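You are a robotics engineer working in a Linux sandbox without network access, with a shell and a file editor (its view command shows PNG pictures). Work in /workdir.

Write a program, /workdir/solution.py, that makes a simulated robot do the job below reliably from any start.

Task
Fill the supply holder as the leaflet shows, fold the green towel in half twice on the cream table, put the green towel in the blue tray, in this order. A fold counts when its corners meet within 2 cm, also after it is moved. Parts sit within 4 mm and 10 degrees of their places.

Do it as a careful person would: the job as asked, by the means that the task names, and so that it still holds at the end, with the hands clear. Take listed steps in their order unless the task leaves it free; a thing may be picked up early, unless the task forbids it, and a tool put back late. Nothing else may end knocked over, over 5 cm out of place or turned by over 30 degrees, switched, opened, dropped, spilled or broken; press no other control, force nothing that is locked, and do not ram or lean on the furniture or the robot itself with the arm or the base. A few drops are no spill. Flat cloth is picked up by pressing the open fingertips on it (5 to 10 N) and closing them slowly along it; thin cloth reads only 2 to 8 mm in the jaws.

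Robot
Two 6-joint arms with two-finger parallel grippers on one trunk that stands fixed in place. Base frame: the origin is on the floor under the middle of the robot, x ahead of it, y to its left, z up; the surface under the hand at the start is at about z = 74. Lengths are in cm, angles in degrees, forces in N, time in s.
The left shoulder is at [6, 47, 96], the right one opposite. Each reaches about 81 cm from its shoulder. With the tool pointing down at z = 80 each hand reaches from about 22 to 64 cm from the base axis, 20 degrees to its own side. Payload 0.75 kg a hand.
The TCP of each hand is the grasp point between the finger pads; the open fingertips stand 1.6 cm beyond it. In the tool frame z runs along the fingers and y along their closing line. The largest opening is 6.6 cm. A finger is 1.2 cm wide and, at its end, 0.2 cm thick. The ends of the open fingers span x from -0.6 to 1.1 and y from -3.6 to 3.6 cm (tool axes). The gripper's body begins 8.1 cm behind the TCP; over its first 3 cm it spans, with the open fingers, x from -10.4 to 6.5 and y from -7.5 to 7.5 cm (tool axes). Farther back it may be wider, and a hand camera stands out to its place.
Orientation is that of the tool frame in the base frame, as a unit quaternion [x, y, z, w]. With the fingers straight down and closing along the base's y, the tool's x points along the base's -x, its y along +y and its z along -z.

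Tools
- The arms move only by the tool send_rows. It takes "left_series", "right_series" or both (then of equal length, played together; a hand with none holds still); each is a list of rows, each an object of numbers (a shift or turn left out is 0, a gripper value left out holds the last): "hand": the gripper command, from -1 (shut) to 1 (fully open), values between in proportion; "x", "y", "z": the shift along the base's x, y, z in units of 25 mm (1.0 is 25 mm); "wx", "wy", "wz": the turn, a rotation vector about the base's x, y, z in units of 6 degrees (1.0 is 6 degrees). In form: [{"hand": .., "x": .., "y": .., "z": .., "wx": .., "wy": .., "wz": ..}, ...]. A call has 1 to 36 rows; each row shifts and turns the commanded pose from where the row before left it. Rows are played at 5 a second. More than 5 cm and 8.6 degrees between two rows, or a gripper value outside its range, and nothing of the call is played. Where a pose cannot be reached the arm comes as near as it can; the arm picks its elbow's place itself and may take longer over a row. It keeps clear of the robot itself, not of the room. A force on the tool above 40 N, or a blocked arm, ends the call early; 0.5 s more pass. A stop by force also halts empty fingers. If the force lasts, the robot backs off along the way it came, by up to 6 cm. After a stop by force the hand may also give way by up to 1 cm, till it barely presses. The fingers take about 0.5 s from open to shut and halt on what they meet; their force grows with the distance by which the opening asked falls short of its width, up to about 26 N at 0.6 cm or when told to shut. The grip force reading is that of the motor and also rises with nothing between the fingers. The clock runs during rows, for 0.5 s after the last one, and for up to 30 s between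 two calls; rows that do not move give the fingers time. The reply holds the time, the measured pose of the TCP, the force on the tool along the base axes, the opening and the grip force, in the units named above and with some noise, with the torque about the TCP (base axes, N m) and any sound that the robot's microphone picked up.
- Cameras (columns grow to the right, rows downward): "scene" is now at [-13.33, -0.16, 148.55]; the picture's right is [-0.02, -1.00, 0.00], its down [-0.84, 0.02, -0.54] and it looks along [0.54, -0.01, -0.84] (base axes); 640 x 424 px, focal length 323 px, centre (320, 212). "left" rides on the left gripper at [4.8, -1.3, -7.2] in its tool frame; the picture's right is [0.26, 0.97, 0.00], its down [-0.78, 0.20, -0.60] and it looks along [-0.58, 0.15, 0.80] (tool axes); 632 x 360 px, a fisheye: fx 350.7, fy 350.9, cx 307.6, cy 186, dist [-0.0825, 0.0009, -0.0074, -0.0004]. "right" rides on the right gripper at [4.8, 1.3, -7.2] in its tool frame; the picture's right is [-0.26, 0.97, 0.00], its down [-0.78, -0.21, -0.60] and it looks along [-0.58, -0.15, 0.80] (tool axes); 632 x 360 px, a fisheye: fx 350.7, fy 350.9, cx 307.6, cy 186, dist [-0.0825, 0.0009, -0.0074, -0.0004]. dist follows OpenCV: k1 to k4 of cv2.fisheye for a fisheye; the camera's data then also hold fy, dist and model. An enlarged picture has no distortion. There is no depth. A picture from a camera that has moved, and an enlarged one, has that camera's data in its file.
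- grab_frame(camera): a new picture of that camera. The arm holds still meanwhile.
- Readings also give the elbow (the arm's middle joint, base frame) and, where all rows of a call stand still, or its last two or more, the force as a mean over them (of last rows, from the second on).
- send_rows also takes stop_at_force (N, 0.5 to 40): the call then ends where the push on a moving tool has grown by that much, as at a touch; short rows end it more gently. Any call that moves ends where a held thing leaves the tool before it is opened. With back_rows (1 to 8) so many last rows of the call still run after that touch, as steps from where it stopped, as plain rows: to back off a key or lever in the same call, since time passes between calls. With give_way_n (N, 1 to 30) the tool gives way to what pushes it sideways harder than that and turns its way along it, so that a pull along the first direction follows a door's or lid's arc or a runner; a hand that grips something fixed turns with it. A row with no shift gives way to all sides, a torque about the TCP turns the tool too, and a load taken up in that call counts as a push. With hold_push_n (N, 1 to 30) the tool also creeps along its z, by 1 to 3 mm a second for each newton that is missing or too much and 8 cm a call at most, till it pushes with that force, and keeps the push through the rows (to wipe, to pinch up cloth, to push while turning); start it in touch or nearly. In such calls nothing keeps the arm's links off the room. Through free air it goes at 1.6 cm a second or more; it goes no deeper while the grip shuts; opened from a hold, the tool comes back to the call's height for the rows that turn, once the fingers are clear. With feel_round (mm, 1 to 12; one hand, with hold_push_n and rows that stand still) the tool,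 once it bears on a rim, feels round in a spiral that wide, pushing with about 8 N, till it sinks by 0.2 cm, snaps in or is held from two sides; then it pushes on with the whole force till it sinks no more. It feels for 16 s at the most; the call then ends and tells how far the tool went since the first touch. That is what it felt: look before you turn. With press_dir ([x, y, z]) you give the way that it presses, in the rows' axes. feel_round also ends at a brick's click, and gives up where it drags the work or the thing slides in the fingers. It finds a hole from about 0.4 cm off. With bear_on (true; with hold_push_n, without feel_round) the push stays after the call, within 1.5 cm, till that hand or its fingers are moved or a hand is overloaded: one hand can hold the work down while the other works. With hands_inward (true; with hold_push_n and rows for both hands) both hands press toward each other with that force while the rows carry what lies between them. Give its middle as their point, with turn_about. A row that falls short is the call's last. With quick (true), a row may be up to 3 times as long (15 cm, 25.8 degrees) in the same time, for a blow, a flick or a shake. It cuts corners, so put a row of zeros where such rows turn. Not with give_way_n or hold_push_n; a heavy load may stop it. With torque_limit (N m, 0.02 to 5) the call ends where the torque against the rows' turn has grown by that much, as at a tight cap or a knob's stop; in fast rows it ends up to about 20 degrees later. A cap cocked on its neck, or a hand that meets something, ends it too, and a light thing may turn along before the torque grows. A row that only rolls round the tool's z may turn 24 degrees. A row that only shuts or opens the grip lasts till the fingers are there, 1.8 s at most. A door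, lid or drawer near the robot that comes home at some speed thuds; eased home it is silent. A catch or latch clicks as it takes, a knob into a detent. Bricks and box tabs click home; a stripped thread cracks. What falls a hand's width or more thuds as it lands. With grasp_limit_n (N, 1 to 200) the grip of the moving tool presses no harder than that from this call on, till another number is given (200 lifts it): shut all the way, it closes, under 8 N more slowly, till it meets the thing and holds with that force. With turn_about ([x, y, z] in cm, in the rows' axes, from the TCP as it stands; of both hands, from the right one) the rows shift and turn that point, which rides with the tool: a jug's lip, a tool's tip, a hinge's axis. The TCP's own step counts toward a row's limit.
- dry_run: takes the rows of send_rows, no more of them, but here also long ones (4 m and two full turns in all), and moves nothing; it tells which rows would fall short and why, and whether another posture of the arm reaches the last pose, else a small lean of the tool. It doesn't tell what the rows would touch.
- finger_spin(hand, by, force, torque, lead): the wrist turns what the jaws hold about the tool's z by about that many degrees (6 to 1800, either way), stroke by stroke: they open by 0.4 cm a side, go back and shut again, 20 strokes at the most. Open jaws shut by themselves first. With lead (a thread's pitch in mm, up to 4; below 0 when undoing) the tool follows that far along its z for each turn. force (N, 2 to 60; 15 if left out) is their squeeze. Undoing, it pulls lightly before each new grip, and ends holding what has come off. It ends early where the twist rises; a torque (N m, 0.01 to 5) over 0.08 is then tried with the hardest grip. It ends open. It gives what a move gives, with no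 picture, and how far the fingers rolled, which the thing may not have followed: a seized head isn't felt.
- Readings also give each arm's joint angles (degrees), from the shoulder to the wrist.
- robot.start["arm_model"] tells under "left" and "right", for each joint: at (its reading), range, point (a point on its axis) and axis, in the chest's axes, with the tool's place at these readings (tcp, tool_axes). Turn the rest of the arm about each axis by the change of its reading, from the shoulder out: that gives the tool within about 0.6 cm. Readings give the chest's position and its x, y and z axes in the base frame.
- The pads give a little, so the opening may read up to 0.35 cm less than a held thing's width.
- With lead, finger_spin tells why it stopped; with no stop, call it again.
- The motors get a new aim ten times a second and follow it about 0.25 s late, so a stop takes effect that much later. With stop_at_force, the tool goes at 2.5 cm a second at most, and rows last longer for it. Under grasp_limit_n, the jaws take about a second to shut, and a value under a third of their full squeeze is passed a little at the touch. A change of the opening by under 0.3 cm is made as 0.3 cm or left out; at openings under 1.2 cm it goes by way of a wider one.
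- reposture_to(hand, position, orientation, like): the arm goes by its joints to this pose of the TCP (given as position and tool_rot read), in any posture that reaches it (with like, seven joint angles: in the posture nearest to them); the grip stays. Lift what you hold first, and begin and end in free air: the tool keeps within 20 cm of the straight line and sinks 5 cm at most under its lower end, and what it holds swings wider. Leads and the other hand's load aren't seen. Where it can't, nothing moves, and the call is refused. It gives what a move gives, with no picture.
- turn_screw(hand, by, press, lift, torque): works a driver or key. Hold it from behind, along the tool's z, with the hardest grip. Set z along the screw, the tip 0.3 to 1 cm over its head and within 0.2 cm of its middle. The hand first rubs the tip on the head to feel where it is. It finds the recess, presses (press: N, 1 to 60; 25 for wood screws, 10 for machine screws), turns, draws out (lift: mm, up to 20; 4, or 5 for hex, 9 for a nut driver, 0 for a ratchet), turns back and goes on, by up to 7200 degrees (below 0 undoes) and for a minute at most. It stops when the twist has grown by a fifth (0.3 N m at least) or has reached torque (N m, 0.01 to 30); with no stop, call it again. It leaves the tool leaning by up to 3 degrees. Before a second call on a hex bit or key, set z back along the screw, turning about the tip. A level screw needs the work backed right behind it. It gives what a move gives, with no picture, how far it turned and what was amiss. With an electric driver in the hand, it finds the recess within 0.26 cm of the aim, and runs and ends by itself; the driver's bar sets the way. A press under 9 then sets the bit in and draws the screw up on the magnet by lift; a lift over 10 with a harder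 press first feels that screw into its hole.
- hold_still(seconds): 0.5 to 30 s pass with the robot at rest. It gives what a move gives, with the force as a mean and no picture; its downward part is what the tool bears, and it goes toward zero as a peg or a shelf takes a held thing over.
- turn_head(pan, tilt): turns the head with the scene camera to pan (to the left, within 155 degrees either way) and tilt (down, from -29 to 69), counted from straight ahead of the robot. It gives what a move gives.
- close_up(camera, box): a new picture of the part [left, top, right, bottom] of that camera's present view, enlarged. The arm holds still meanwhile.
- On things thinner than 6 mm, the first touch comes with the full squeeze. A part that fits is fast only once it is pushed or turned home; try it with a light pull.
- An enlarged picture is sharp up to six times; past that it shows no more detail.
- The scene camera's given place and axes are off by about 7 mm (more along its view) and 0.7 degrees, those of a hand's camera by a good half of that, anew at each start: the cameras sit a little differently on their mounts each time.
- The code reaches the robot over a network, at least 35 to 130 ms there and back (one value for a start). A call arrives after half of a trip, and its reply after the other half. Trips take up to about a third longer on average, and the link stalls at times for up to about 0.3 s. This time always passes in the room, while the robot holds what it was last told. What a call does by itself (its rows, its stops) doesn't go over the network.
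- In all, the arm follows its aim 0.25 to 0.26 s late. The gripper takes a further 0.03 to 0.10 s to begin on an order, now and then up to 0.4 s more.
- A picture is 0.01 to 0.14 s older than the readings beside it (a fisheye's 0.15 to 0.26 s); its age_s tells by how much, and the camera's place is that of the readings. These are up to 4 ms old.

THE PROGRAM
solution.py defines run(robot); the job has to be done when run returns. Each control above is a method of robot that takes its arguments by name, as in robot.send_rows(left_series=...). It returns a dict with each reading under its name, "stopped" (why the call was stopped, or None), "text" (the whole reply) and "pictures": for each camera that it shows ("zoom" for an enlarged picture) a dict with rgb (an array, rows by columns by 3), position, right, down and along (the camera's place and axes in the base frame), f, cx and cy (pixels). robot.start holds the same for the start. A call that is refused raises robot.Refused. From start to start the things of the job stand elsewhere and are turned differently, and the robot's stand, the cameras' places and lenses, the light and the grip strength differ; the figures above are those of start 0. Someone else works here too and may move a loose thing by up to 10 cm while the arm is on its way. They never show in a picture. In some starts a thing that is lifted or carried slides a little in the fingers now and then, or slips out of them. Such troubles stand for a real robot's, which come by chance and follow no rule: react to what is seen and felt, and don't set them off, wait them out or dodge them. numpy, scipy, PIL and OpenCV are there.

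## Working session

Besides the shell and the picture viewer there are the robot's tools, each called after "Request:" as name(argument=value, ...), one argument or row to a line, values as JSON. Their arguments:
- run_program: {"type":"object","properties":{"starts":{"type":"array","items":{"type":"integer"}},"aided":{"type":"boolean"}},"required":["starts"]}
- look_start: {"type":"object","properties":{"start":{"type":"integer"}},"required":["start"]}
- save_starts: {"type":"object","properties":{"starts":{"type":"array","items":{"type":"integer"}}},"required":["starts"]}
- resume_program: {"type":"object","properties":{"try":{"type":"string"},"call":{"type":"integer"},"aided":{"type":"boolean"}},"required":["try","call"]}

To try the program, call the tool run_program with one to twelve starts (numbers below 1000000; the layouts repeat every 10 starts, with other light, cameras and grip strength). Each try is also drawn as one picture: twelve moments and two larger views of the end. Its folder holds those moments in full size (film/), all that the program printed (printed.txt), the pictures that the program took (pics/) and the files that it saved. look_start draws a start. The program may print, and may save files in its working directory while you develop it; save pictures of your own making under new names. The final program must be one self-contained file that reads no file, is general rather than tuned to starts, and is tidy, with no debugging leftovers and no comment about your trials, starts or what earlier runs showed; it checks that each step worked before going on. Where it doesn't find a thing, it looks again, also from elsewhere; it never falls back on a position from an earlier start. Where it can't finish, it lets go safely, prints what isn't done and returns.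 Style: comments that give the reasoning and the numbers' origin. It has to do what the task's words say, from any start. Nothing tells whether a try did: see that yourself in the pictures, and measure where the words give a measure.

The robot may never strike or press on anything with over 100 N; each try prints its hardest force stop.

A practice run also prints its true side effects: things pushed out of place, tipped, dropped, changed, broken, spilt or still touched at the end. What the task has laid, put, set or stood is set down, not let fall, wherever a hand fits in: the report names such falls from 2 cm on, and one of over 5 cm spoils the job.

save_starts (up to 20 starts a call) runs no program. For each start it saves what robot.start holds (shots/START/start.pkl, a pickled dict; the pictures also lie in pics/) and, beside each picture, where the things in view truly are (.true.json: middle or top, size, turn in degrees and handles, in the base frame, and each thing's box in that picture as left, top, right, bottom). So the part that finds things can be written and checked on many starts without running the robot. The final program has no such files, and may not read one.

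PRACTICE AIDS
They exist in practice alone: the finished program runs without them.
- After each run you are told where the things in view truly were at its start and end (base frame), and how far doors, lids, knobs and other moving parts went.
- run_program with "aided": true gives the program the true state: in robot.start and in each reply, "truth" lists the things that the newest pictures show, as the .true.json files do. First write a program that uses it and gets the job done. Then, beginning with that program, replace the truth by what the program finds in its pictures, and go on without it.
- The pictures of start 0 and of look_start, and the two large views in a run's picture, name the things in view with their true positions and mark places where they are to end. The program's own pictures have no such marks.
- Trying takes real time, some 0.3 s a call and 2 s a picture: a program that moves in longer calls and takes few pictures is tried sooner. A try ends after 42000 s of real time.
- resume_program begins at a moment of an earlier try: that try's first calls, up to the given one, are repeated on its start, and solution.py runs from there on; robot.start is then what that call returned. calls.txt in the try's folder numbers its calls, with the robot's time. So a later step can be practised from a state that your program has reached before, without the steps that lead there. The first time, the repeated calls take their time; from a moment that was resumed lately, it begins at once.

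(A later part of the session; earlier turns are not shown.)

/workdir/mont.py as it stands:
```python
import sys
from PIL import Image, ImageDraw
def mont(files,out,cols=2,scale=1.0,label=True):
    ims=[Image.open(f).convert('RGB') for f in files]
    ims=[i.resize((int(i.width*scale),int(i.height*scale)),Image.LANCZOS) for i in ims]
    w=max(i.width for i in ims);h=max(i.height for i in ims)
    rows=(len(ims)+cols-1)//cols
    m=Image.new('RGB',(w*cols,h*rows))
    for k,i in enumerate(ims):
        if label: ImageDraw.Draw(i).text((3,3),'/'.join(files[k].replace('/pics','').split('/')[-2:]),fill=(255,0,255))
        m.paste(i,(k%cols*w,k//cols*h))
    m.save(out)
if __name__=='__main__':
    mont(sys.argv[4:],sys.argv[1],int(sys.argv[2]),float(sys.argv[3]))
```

View /workdir/pics/a.png

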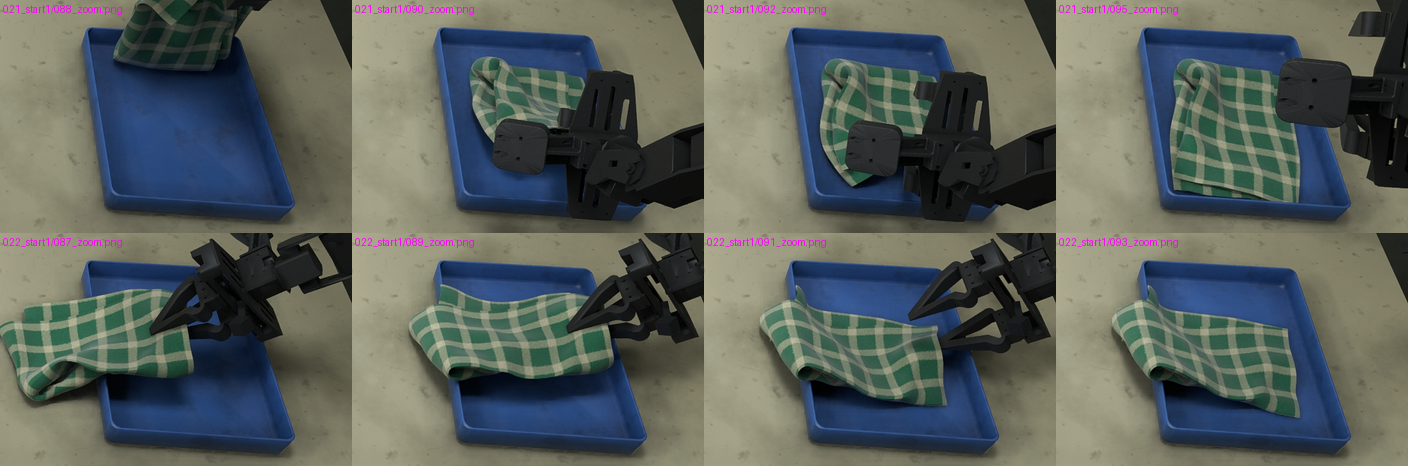

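```bash
cd /workdir
cat dev/fit_holder.py; cat dev/off.py; ls runs/00[1-4]*/pics | head -60
```

```text
import sys; sys.path.insert(0,'dev')
from off import *
from scipy.ndimage import map_coordinates
def camR(p):
    R=np.c_[p['right'],p['down'],p['along']]; u,_,v=np.linalg.svd(R); return u@v
def projc(p,C):
    if 'dist' in p:
        r=np.hypot(C[:,0],C[:,1])+1e-9; th=np.arctan2(r,C[:,2]); k=p['dist']
        s=th*(1+k[0]*th**2+k[1]*th**4+k[2]*th**6+k[3]*th**8)/r
        return np.c_[p['cx']+p['f']*s*C[:,0],p['cy']+p['fy']*s*C[:,1]]
    return np.c_[p['cx']+p['f']*C[:,0]/C[:,2],p['cy']+p['f']*C[:,1]/C[:,2]]
names='W D hb hr dr xp yp r1 r2 r3 xg yg rg hg xs ys rt'.split()
s0=np.array([21,12,0.8,2.2,5.8,2.9,7.3,1.75,2.05,2.4,9.2,7.3,0.52,4.6,11.1,3.65,0.3])
def model(s,c):
    W,D,hb,hr,dr,xp,yp,r1,r2,r3,xg,yg,rg,hg,xs,ys,rt=s
    P=[];T=[];V=[]
    def line(a,b,n,vis=True):
        a=np.array(a,float);b=np.array(b,float);t=np.linspace(0.06,0.94,n)[:,None]
        P.append(a+t*(b-a));T.append(np.tile((b-a)/np.linalg.norm(b-a),(n,1)));V.append(np.full(n,vis))
    def circ(x,y,z,r,n,vis=None):
        a=np.arange(n)*2*np.pi/n;Q=np.c_[x+r*np.cos(a),y+r*np.sin(a),np.full(n,z)]
        P.append(Q);T.append(np.c_[-np.sin(a),np.cos(a),0*a]);V.append(np.ones(n,bool) if vis is None else vis(Q))
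    w=W/2
    line([0,-w,hr],[0,w,hr],40);line([0,-w,0],[0,w,0],40,c[0]<-3)
    line([D,-w,hb],[D,w,hb],40);line([dr,-w,hr],[dr,w,hr],20)
    for g in (-1,1):
        line([0,g*w,hr],[dr,g*w,hr],12);line([dr+1.5,g*w,hb],[D,g*w,hb],10);line([0,g*w,0],[D,g*w,0],10,g*c[1]>w+5)
    for y,r in ((yp,r1),(0,r2),(-yp,r3)):
        circ(xp,y,hr,r,40)
        def vis(Q):
            X=Q+(c-Q)*((hr-hb)/(c[2]-hb)); return np.hypot(X[:,0]-xp,X[:,1]-y)<r-0.3
        circ(xp,y,hb,r,40,vis)
    for y in (yg,0,-yg):
        d=np.array([xg-c[0],y-c[1]]);L=np.linalg.norm(d);d/=L;a=np.arcsin(rg/L);
        for g in (-1,1):
            n=g*np.array([-d[1],d[0]])*np.cos(a)-d*np.sin(a)
            line([xg+rg*n[0],y+rg*n[1],hb+0.3],[xg+rg*n[0],y+rg*n[1],hg-0.6],8)
        circ(xg,y,hg,rt,10)
        circ(xg,y,hb,rg,12,lambda Q:(Q[:,:2]-[xg,y])@d<-0.2)
    for y in (ys,-ys): circ(xs,y,hb+0.05,0.3,8)
    return np.vstack(P),np.vstack(T),np.concatenate(V)
def pose(p,x):  # camera pose in the holder frame
    return Rot.from_rotvec(x[:3]).as_matrix()@p['R0'],p['c0']+x[3:]
def uv(p,x,s,P=None):
    R,c=pose(p,x)
    if P is None: P=model(s,c)[0]
    return projc(p,(P-c)@R)
def measure(p,x,s,rng):
    R,c=pose(p,x);P,T,V=model(s,c)
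    u=uv(p,x,s,P);t=uv(p,x,s,P+0.01*T)-u;t/=np.linalg.norm(t,axis=1)[:,None];n=np.c_[-t[:,1],t[:,0]]
    k=np.arange(-rng-1,rng+1.01,0.5);prof=0
    for o in (-1.5,0,1.5):
        Q=u[:,None]+k[None,:,None]*n[:,None]+o*t[:,None]
        prof=prof+cv2.remap(p['im'],Q[...,0].astype('f4'),Q[...,1].astype('f4'),cv2.INTER_CUBIC)/3
    g=np.linalg.norm(prof[:,2:]-prof[:,:-2],axis=2);kk=k[1:-1]
    i=np.argmax((g*np.exp(-0.5*(kk/rng)**2))[:,1:-1],1)+1;r=np.arange(len(i))
    a,b,cc=g[r,i-1],g[r,i],g[r,i+1];off=kk[i]+0.5*np.clip(0.5*(a-cc)/(a-2*b+cc-1e-9),-1,1)
    h,w=p['im'].shape[:2]
    ok=V&(b>4)&(b>=a)&(b>=cc)&(u[:,0]>5)&(u[:,0]<w-5)&(u[:,1]>3)&(u[:,1]<h-3)&(cv2.remap(p['occ'],u[None,:,0].astype('f4'),u[None,:,1].astype('f4'),cv2.INTER_NEAREST)[0]==0)
    return u+off[:,None]*n,n,ok
D='runs/004_start0/pics/'
fs=['006_zoom','071_left','074_left','078_left','081_left','085_left','088_left','092_left','095_left']
ps=[load(D+f) for f in fs]
H=np.array([48.47,36.2,74]);RH=Rot.from_euler('z',0.75,degrees=True).as_matrix()
occ=np.max([p['rgb'].max(2) for p in ps[1:]],0)<75
for p in ps:
    p['im']=cv2.GaussianBlur(p['rgb'].astype('f4'),(0,0),0.7);p['R0']=RH.T@camR(p);p['c0']=RH.T@(p['position']-H)
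    p['occ']=cv2.dilate(occ.astype('u1'),np.ones((9,9))) if 'dist' in p else np.zeros(p['im'].shape[:2],'u1')
X=np.zeros((len(ps),6));s=s0.copy()
for j,p in enumerate(ps):
    if j:
        gx=cv2.Sobel(cv2.GaussianBlur(p['im'],(0,0),2).mean(2),-1,1,0);gy=cv2.Sobel(cv2.GaussianBlur(p['im'],(0,0),2).mean(2),-1,0,1)
        gx[p['occ']>0]=0;gy[p['occ']>0]=0
        best=(-1,)
        P,T,V=model(s,p['c0']);P=P[V];T=T[V]
        for yaw in np.radians(np.arange(-6,7,2)):
          for dx in np.arange(-3,3,.25):
            for dy in np.arange(-3,3,.25):
                x=np.array([0,0,yaw,dx,dy,0]);u=uv(p,x,s,P);t=uv(p,x,s,P+0.01*T)-u;t/=np.linalg.norm(t,axis=1)[:,None]
                f=lambda im:cv2.remap(im,u[None,:,0].astype('f4'),u[None,:,1].astype('f4'),cv2.INTER_NEAREST)[0]
                sc=np.minimum(np.abs(f(gx)*t[:,1]-f(gy)*t[:,0]),30).sum()
                if sc>best[0]:best=(sc,x)
        X[j]=best[1]
    for rng in (14,10,8,6,4,4,3):
        m,n,ok=measure(p,X[j],s,rng)
        X[j]=least_squares(lambda x:((uv(p,x,s)-m)*n).sum(1)[ok],X[j],loss='cauchy',f_scale=rng/4).x
for rng in (5,4,3,3,2,2):
    M=[measure(p,x,s,rng) for p,x in zip(ps,X)]
    def res(v):
        ss=v[:len(s)];xs=v[len(s):].reshape(-1,6)
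        r=[((uv(p,x,ss)-m)*n).sum(1)[ok] for p,x,(m,n,ok) in zip(ps,xs,M)]
        return np.concatenate(r+[(ss-s0)*1.0,np.full(100,(ss[0]-21))*30])
    o=least_squares(res,np.r_[s,X.ravel()],loss='cauchy',f_scale=0.7);s=o.x[:len(s)];X=o.x[len(s):].reshape(-1,6)
print({k:round(float(v),3) for k,v in zip(names,s)},np.median(np.abs(o.fun)))
ims=[]
for f,p,x in zip(fs,ps,X):
    R,c=pose(p,x)
    tcp=np.array([0,0,0.]) if 'dist' not in p else np.array([[.26,.97,0],[-.78,.2,-.6],[-.58,.15,.8]])@np.array([-4.8,1.3,7.2])
    print(f,'rot err',np.degrees(x[:3]),'cam err',x[3:],'tcp err',c+R@tcp-p['c0']-p['R0']@tcp)
    im=p['rgb'].copy();m,n,ok=measure(p,x,s,2)
    for a,k in zip(uv(p,x,s),ok):
        if k: cv2.circle(im,(int(a[0]*16),int(a[1]*16)),10,(0,255,255),-1,cv2.LINE_AA,4)
    ims.append(cv2.copyMakeBorder(im,0,424-im.shape[0],0,640-im.shape[1],0))
save('pics/a.png',np.vstack([np.hstack([ims[0],ims[3]]),np.hstack([ims[4],ims[7]])]))
import numpy as np, cv2, json, pickle
from scipy.spatial.transform import Rotation as Rot
from scipy.optimize import least_squares
np.set_printoptions(precision=2,suppress=True,linewidth=200)
def load(f):
    f=f[:-4] if f.endswith('.png') else f
    p=json.load(open(f+'.json'))
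    p={k:(np.array(v) if isinstance(v,list) else v) for k,v in p.items()}
    p['rgb']=cv2.imread(f+'.png')[:,:,::-1].copy()
    return p
def save(f,rgb): cv2.imwrite(f,np.ascontiguousarray(rgb[:,:,::-1]))
runs/002_start0/pics:
000_left.json
000_left.png
000_right.json
000_right.png
000_scene.json
000_scene.png
003_scene.json
003_scene.png
004_zoom.json
004_zoom.png

runs/002_start1/pics:
000_left.json
000_left.png
000_right.json
000_right.png
000_scene.json
000_scene.png
003_scene.json
003_scene.png
004_zoom.json
004_zoom.png

runs/002_start2/pics:
000_left.json
000_left.png
000_right.json
000_right.png
000_scene.json
000_scene.png
003_scene.json
003_scene.png
004_zoom.json
004_zoom.png

runs/003_start0/pics:
000_left.json
000_left.png
000_right.json
000_right.png
000_scene.json
000_scene.png
003_scene.json
003_scene.png
004_zoom.json
004_zoom.png
005_zoom.json
005_zoom.png

runs/003_start1/pics:
000_left.json
000_left.png
000_right.json
000_right.png
000_scene.json
000_scene.png
003_scene.json
003_scene.png
004_zoom.json
```

```bash
cd /workdir; python3 mont.py pics/a.png 3 0.7 $(for s in 0 2 3 5 7 9; do ls shots/$s/pics/*scene.png; done)
```

```text
(no output)
```

View /workdir/pics/a.png

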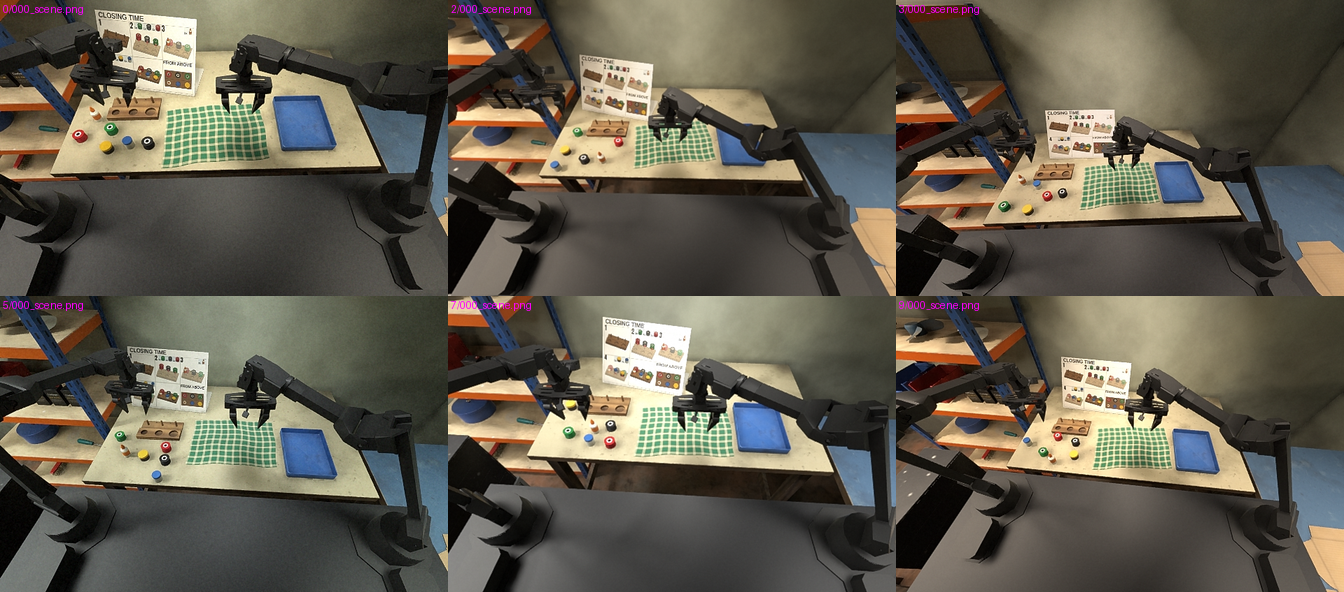

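```bash
cd /workdir; ls; ls src dev runs
```

```text
build.sh
dev
mont.py
pics
runs
shots
solution.py
src
start0
dev:
005_start0.pkl
005_start13.pkl
005_start25.pkl
base0.py
devlib.py
exp1.py
exp10.py
exp11.py
exp12.py
exp13.py
exp14.py
exp2.py
exp3.py
exp4.py
exp5.py
exp6.py
exp7.py
exp8.py
exp9.py
fit_holder.py
ik.py
jfit.py
mk.sh
off.py
show.sh
towel_align.py

runs:
002_start0
002_start1
002_start2
003_start0
003_start1
004_start0
005_start0
005_start13
005_start25
006_start0
007_start1
008_start1
009_start1
010_start1
011_start1
012_start1
013_start1
014_start1
015_start1
016_start1
017_start1
018_start1
019_start1
020_start1
021_start1
022_start1

src:
10_geometry.py
20_robot.py
30_calib.py
```

```bash
cd /workdir; cat src/10_geometry.py src/20_robot.py
```

```text
import copy
import itertools

import cv2
import numpy as np
from scipy.optimize import least_squares
from scipy.spatial.transform import Rotation

TABLE = 74.0                       # height of the table top (task text)
UP = np.array([0.0, 0.0, 1.0])
DOWN = np.diag([-1.0, 1.0, -1.0])  # fingers straight down, closing along y
TIP = 1.6                          # open fingertips beyond the TCP (task text)


class Trouble(Exception):
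    """A step did not work and cannot be mended."""


# ---------------------------------------------------------------- geometry

def rot(degrees):
    """Rotation matrix of a rotation vector in degrees."""
    return Rotation.from_rotvec(np.asarray(degrees, float), degrees=True).as_matrix()


def rotvec(matrix):
    return Rotation.from_matrix(matrix).as_rotvec(degrees=True)


def unit(v):
    v = np.asarray(v, float)
    return v / (np.linalg.norm(v, axis=-1, keepdims=True) + 1e-12)


def norm(v):
    return np.linalg.norm(v, axis=-1)


def at(xy, z):
    """The point(s) xy at height z."""
    xy = np.asarray(xy, float)[..., :2]
    return np.concatenate([xy, np.full(xy.shape[:-1] + (1,), float(z))], axis=-1)


def sample(image, uv, outside=0):
    """Bilinear look-up of an image at an array of pixel places."""
    flat = np.nan_to_num(np.asarray(uv, np.float32).reshape(-1, 2), nan=-9).clip(-9, 30000)
    rows = np.pad(flat, ((0, -len(flat) % 1024), (0, 0))).reshape(-1, 1024, 2)  # remap limits its width
    out = cv2.remap(image, rows, None, cv2.INTER_LINEAR, borderValue=(outside,) * 3)
    return out.reshape((-1,) + image.shape[2:])[:len(flat)].reshape(np.shape(uv)[:-1] + image.shape[2:])


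def blur(image, sigma):
    return cv2.GaussianBlur(image.astype(np.float32), (0, 0), sigma)


def disc(radius):
    size = 2 * int(round(radius)) + 1
    return cv2.getStructuringElement(cv2.MORPH_ELLIPSE, (size, size))


class View:
    """A picture with its camera (pinhole or fisheye)."""

    def __init__(self, picture):
        self.rgb = np.ascontiguousarray(picture["rgb"], np.uint8)
        self.pos = np.array(picture["position"], float)
        u, _, vt = np.linalg.svd(np.column_stack([picture[k] for k in ("right", "down", "along")]))
        self.axes = u @ vt
        self.focal = np.array([picture["f"], picture.get("fy", picture["f"])], float)
        self.centre = np.array([picture["cx"], picture["cy"]], float)
        self.size = np.array(self.rgb.shape[1::-1])
        self.dist = np.array(picture["dist"], float) if picture.get("model") == "fisheye" else None

    def _bend(self, angle):
        return angle * (1 + sum(k * angle ** (2 * i + 2) for i, k in enumerate(self.dist)))

    def project(self, points):
        c = (np.asarray(points, float) - self.pos) @ self.axes
        if self.dist is None:
            return self.centre + self.focal * c[..., :2] / np.maximum(c[..., 2:], 1e-3)
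        r = norm(c[..., :2])[..., None] + 1e-9
        angle = np.minimum(np.arctan2(r, c[..., 2:]), 1.3)  # the lens model folds back beyond this
        return self.centre + self.focal * c[..., :2] * self._bend(angle) / r

    def rays(self, uv):
        m = (np.asarray(uv, float) - self.centre) / self.focal
        if self.dist is None:
            return unit(at(m, 1)) @ self.axes.T
        r = norm(m)[..., None] + 1e-9
        angles = np.linspace(0, 1.3, 400)
        angle = np.interp(r, self._bend(angles), angles)
        return np.concatenate([m / r * np.sin(angle), np.cos(angle)], axis=-1) @ self.axes.T

    def on_plane(self, uv, z):
        """Where the pixels' rays meet the level plane at height z."""
        d = self.rays(uv)
        return self.pos + d * (z - self.pos[2]) / np.minimum(d[..., 2:], -1e-3)

    def inside(self, uv, margin=0):
        return np.all((uv >= margin) & (uv <= self.size - 1 - margin), axis=-1)

    def moved(self, change, pivot):
        """This view with its camera turned about pivot (change[:3], degrees) and shifted (change[3:])."""
        view, turn = copy.copy(self), rot(change[:3])
        view.axes = turn @ self.axes
        view.pos = pivot + turn @ (self.pos - pivot) + change[3:]
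        return view


class Plan:
    """A square grid over a level rectangle, for looking at the table straight from above."""

    def __init__(self, low, high, cell, z):
        self.low, self.cell, self.z = np.array(low, float)[:2], cell, z
        self.shape = tuple(np.ceil((np.array(high)[:2] - self.low) / cell).astype(int))[::-1]
        self.points = self.place(np.dstack(np.meshgrid(np.arange(self.shape[1]), np.arange(self.shape[0]))))

    def place(self, ij):
        return at(self.low + np.asarray(ij) * self.cell, self.z)

    def index(self, points):
        return (np.asarray(points)[..., :2] - self.low) / self.cell

    def draw(self, view, image):
        return sample(image, view.project(self.points))

# ---------------------------------------------------------------- arms

class Arm:
    """One arm: its kinematics and what has been learned of the error of its readings.

    'True' poses are in the frame of the scene camera, in which everything is located.
    """

    JOINTS = [0, 1, 3, 4, 5, 6]    # the third of the seven listed joints is locked
    REACH = 59.3                   # shoulder to wrist: 60.6 when stretched, less a margin
    WRIST = 20.0                   # wrist to TCP (arm model)

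    def __init__(self, rig, side):
        self.rig, self.side = rig, side
        self.sign = 1 if side == "left" else -1
        self.model = rig.state["arm_model"][side]
        self.chest = np.array(rig.state["chest position"], float)
        self.shoulder = self.chest + self.model["point"][1]
        self.sightings = []        # (read TCP, Jacobian, error as turn and shift)
        self.mount = np.zeros(3)   # true less given place of the hand camera, tool axes

    def reading(self, name):
        return self.rig.state[f"{self.side}_{name}"]

    @property
    def width(self):
        return self.reading("grip_width")

    def read_pose(self):
        return np.array(self.reading("position"), float), Rotation.from_quat(self.reading("tool_rot")).as_matrix()

    def _kinematics(self, angles):
        """TCP, tool axes, and the Jacobian (turn, shift) per degree of each joint."""
        m, turn, shift, axes, points = self.model, np.eye(3), self.chest, [], []
        for j in self.JOINTS:
            axis, point = np.array(m["axis"][j]), np.array(m["point"][j])
            axes.append(turn @ axis)
            points.append(turn @ point + shift)
            step = rot(axis * (angles[j] - m["at"][j]))
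            shift, turn = shift + turn @ (point - step @ point), turn @ step
        tcp, axes = turn @ m["tcp"] + shift, np.array(axes)
        jacobian = np.hstack([axes, np.radians(np.cross(axes, tcp - np.array(points)))]).T
        return tcp, turn @ np.array(m["tool_axes"]).T, jacobian

    def _jacobian_at(self, pos, axes):
        angles = np.array(self.reading("joint angles"), float)
        for _ in range(25):
            tcp, tool, jacobian = self._kinematics(angles)
            miss = np.r_[rotvec(axes @ tool.T), pos - tcp]
            if norm(miss) < 0.3:
                break
            step = np.linalg.solve(jacobian.T @ jacobian + 1e-3 * np.eye(6), jacobian.T @ miss)
            angles[self.JOINTS] += step / max(1, np.abs(step).max() / 20)
        return jacobian

    @staticmethod
    def _covariance(a, b):
        """Prior of the error at two poses: offsets of the joints (the wrist's are the large ones),
        the scene camera's own error, and a part that changes over a hand's length or two."""
        joints = np.diag(np.square([1.0, 1.0, 1.0, 4.0, 2.0, 3.0]))
        common = np.diag(np.square([0.5] * 3 + [1.0] * 3))
        local = np.diag(np.square([0.5] * 3 + [0.35] * 3)) * np.exp(-0.5 * (norm(a[0] - b[0]) / 15) ** 2)
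        return a[1] @ joints @ b[1].T + common + local

    def learn(self, pos, axes):
        """Note that the tool is truly at this pose now."""
        read_pos, read_axes = self.read_pose()
        error = np.r_[rotvec(axes @ read_axes.T), pos - read_pos]
        self.sightings = [s for s in self.sightings if norm(s[0] - read_pos) > 2.5]
        self.sightings.append((read_pos, self._jacobian_at(read_pos, read_axes), error))
        play = np.diag(np.square([0.35] * 3 + [0.15] * 3) .tolist() * len(self.sightings))
        gram = np.block([[self._covariance(a, b) for b in self.sightings] for a in self.sightings])
        self.weights = np.linalg.solve(gram + play, np.concatenate([s[2] for s in self.sightings]))

    def error(self, pos, axes):
        """Expected error (turn, shift) of the readings at a pose: a Gaussian process over the sightings."""
        if not self.sightings:
            return np.zeros(6)
        here = (pos, self._jacobian_at(pos, axes))
        return np.hstack([self._covariance(here, s) for s in self.sightings]) @ self.weights

    def pose(self):
        """Best estimate of the true pose."""
        pos, axes = self.read_pose()
        error = self.error(pos, axes)
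        return pos + error[3:], rot(error[:3]) @ axes

    def to_reading(self, pos, axes):
        """What the arm will read when it is truly at this pose."""
        error = np.zeros(6)
        for _ in range(2):
            error = self.error(pos - error[3:], rot(-error[:3]) @ axes)
        return pos - error[3:], rot(-error[:3]) @ axes

    def reaches(self, pos, axes):
        pos, axes = self.to_reading(np.asarray(pos, float), axes)
        return norm(pos - self.WRIST * axes[:, 2] - self.shoulder) < self.REACH

    def look(self):
        """A hand picture, its camera placed by the best estimate; also the TCP that goes with it."""
        self.rig.call("hold_still", seconds=0.5)  # the picture is up to 0.26 s old: let the arm settle
        view = View(self.rig.call("grab_frame", camera=self.side)["pictures"][self.side])
        read_pos, read_axes = self.read_pose()
        view.pos = view.pos + read_axes @ self.mount
        error = self.error(read_pos, read_axes)
        return view.moved(error, read_pos), read_pos + error[3:]

    def correct(self, change):
        """Learn from a picture whose camera had to be moved by change (about the TCP) to fit."""
        pos, axes = self.pose()
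        self.learn(pos + change[3:], rot(change[:3]) @ axes)

    def go(self, *poses, **options):
        return self.rig.move({self: poses}, **options)

    def send(self, rows, **options):
        return self.rig.call("send_rows", **{f"{self.side}_series": rows}, **options)

    def grip(self, width, rows=3, **options):
        return self.send([{"hand": hand_value(width)}] + [{}] * (rows - 1), **options)


def hand_value(width):
    """Gripper command for an opening in cm."""
    return float(np.clip(width / 3.3 - 1, -1, 1))


def row(shift=(0, 0, 0), turn=(0, 0, 0)):
    """A row of send_rows from a shift in cm and a turn in degrees."""
    values = np.r_[np.asarray(shift, float) / 2.5, np.asarray(turn, float) / 6]
    return dict(zip(("x", "y", "z", "wx", "wy", "wz"), values.tolist()))


class Rig:
    """The robot with its latest readings."""

    def __init__(self, robot):
        self.robot, self.state = robot, dict(robot.start)
        self.left, self.right = Arm(self, "left"), Arm(self, "right")
        self.scene = None
        self.scene_shift = np.zeros(3)

    def call(self, name, **arguments):
        reply = getattr(self.robot, name)(**arguments)
        self.state.update(reply)
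        return reply

    def move(self, paths, speed=15.0, opening=None, **options):
        """Lead one or both tools through lists of true poses, at speed cm/s. Returns why it stopped, or None."""
        legs = {}
        for arm, poses in paths.items():
            read = [arm.read_pose()] + [arm.to_reading(np.asarray(p, float), r) for p, r in poses]
            legs[arm] = [(b[0] - a[0], rotvec(b[1] @ a[1].T)) for a, b in zip(read, read[1:])]
        series = {arm: [] for arm in paths}
        for leg in zip(*legs.values()):  # five rows a second; 6 degrees a row stays under the limit
            count = int(np.ceil(max(max(norm(d) * 5 / speed, norm(w) / 6, 1) for d, w in leg)))
            for arm, (d, w) in zip(legs, leg):
                series[arm] += [row(d / count, w / count) for _ in range(count)]
        for rows in series.values():
            if opening is not None:
                rows[0]["hand"] = hand_value(opening)
        total = len(next(iter(series.values())))
        for first in range(0, total, 36):
            part = {f"{arm.side}_series": rows[first:first + 36] for arm, rows in series.items()}
            stopped = self.call("send_rows", **part, **options)["stopped"]
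            if stopped:
                return stopped
        return None

    def aim_head(self, pan, tilt):
        self.call("turn_head", pan=pan, tilt=tilt)
        self.call("hold_still", seconds=0.5)
        self.scene = self._scene_view(self.call("grab_frame", camera="scene")["pictures"]["scene"])

    def _scene_view(self, picture):
        view = View(picture)
        view.pos = view.pos + self.scene_shift
        return view

    def zoom(self, points, margin=4):
        """An enlarged scene picture that shows these points."""
        uv = self.scene.project(np.asarray(points, float).reshape(-1, 3))
        low = np.clip(uv.min(0) - margin, 0, self.scene.size - 20)
        high = np.clip(uv.max(0) + margin, low + 19, self.scene.size - 1)
        reply = self.call("close_up", camera="scene", box=[int(v) for v in np.r_[low, high]])
        return self._scene_view(reply["pictures"]["zoom"])
```

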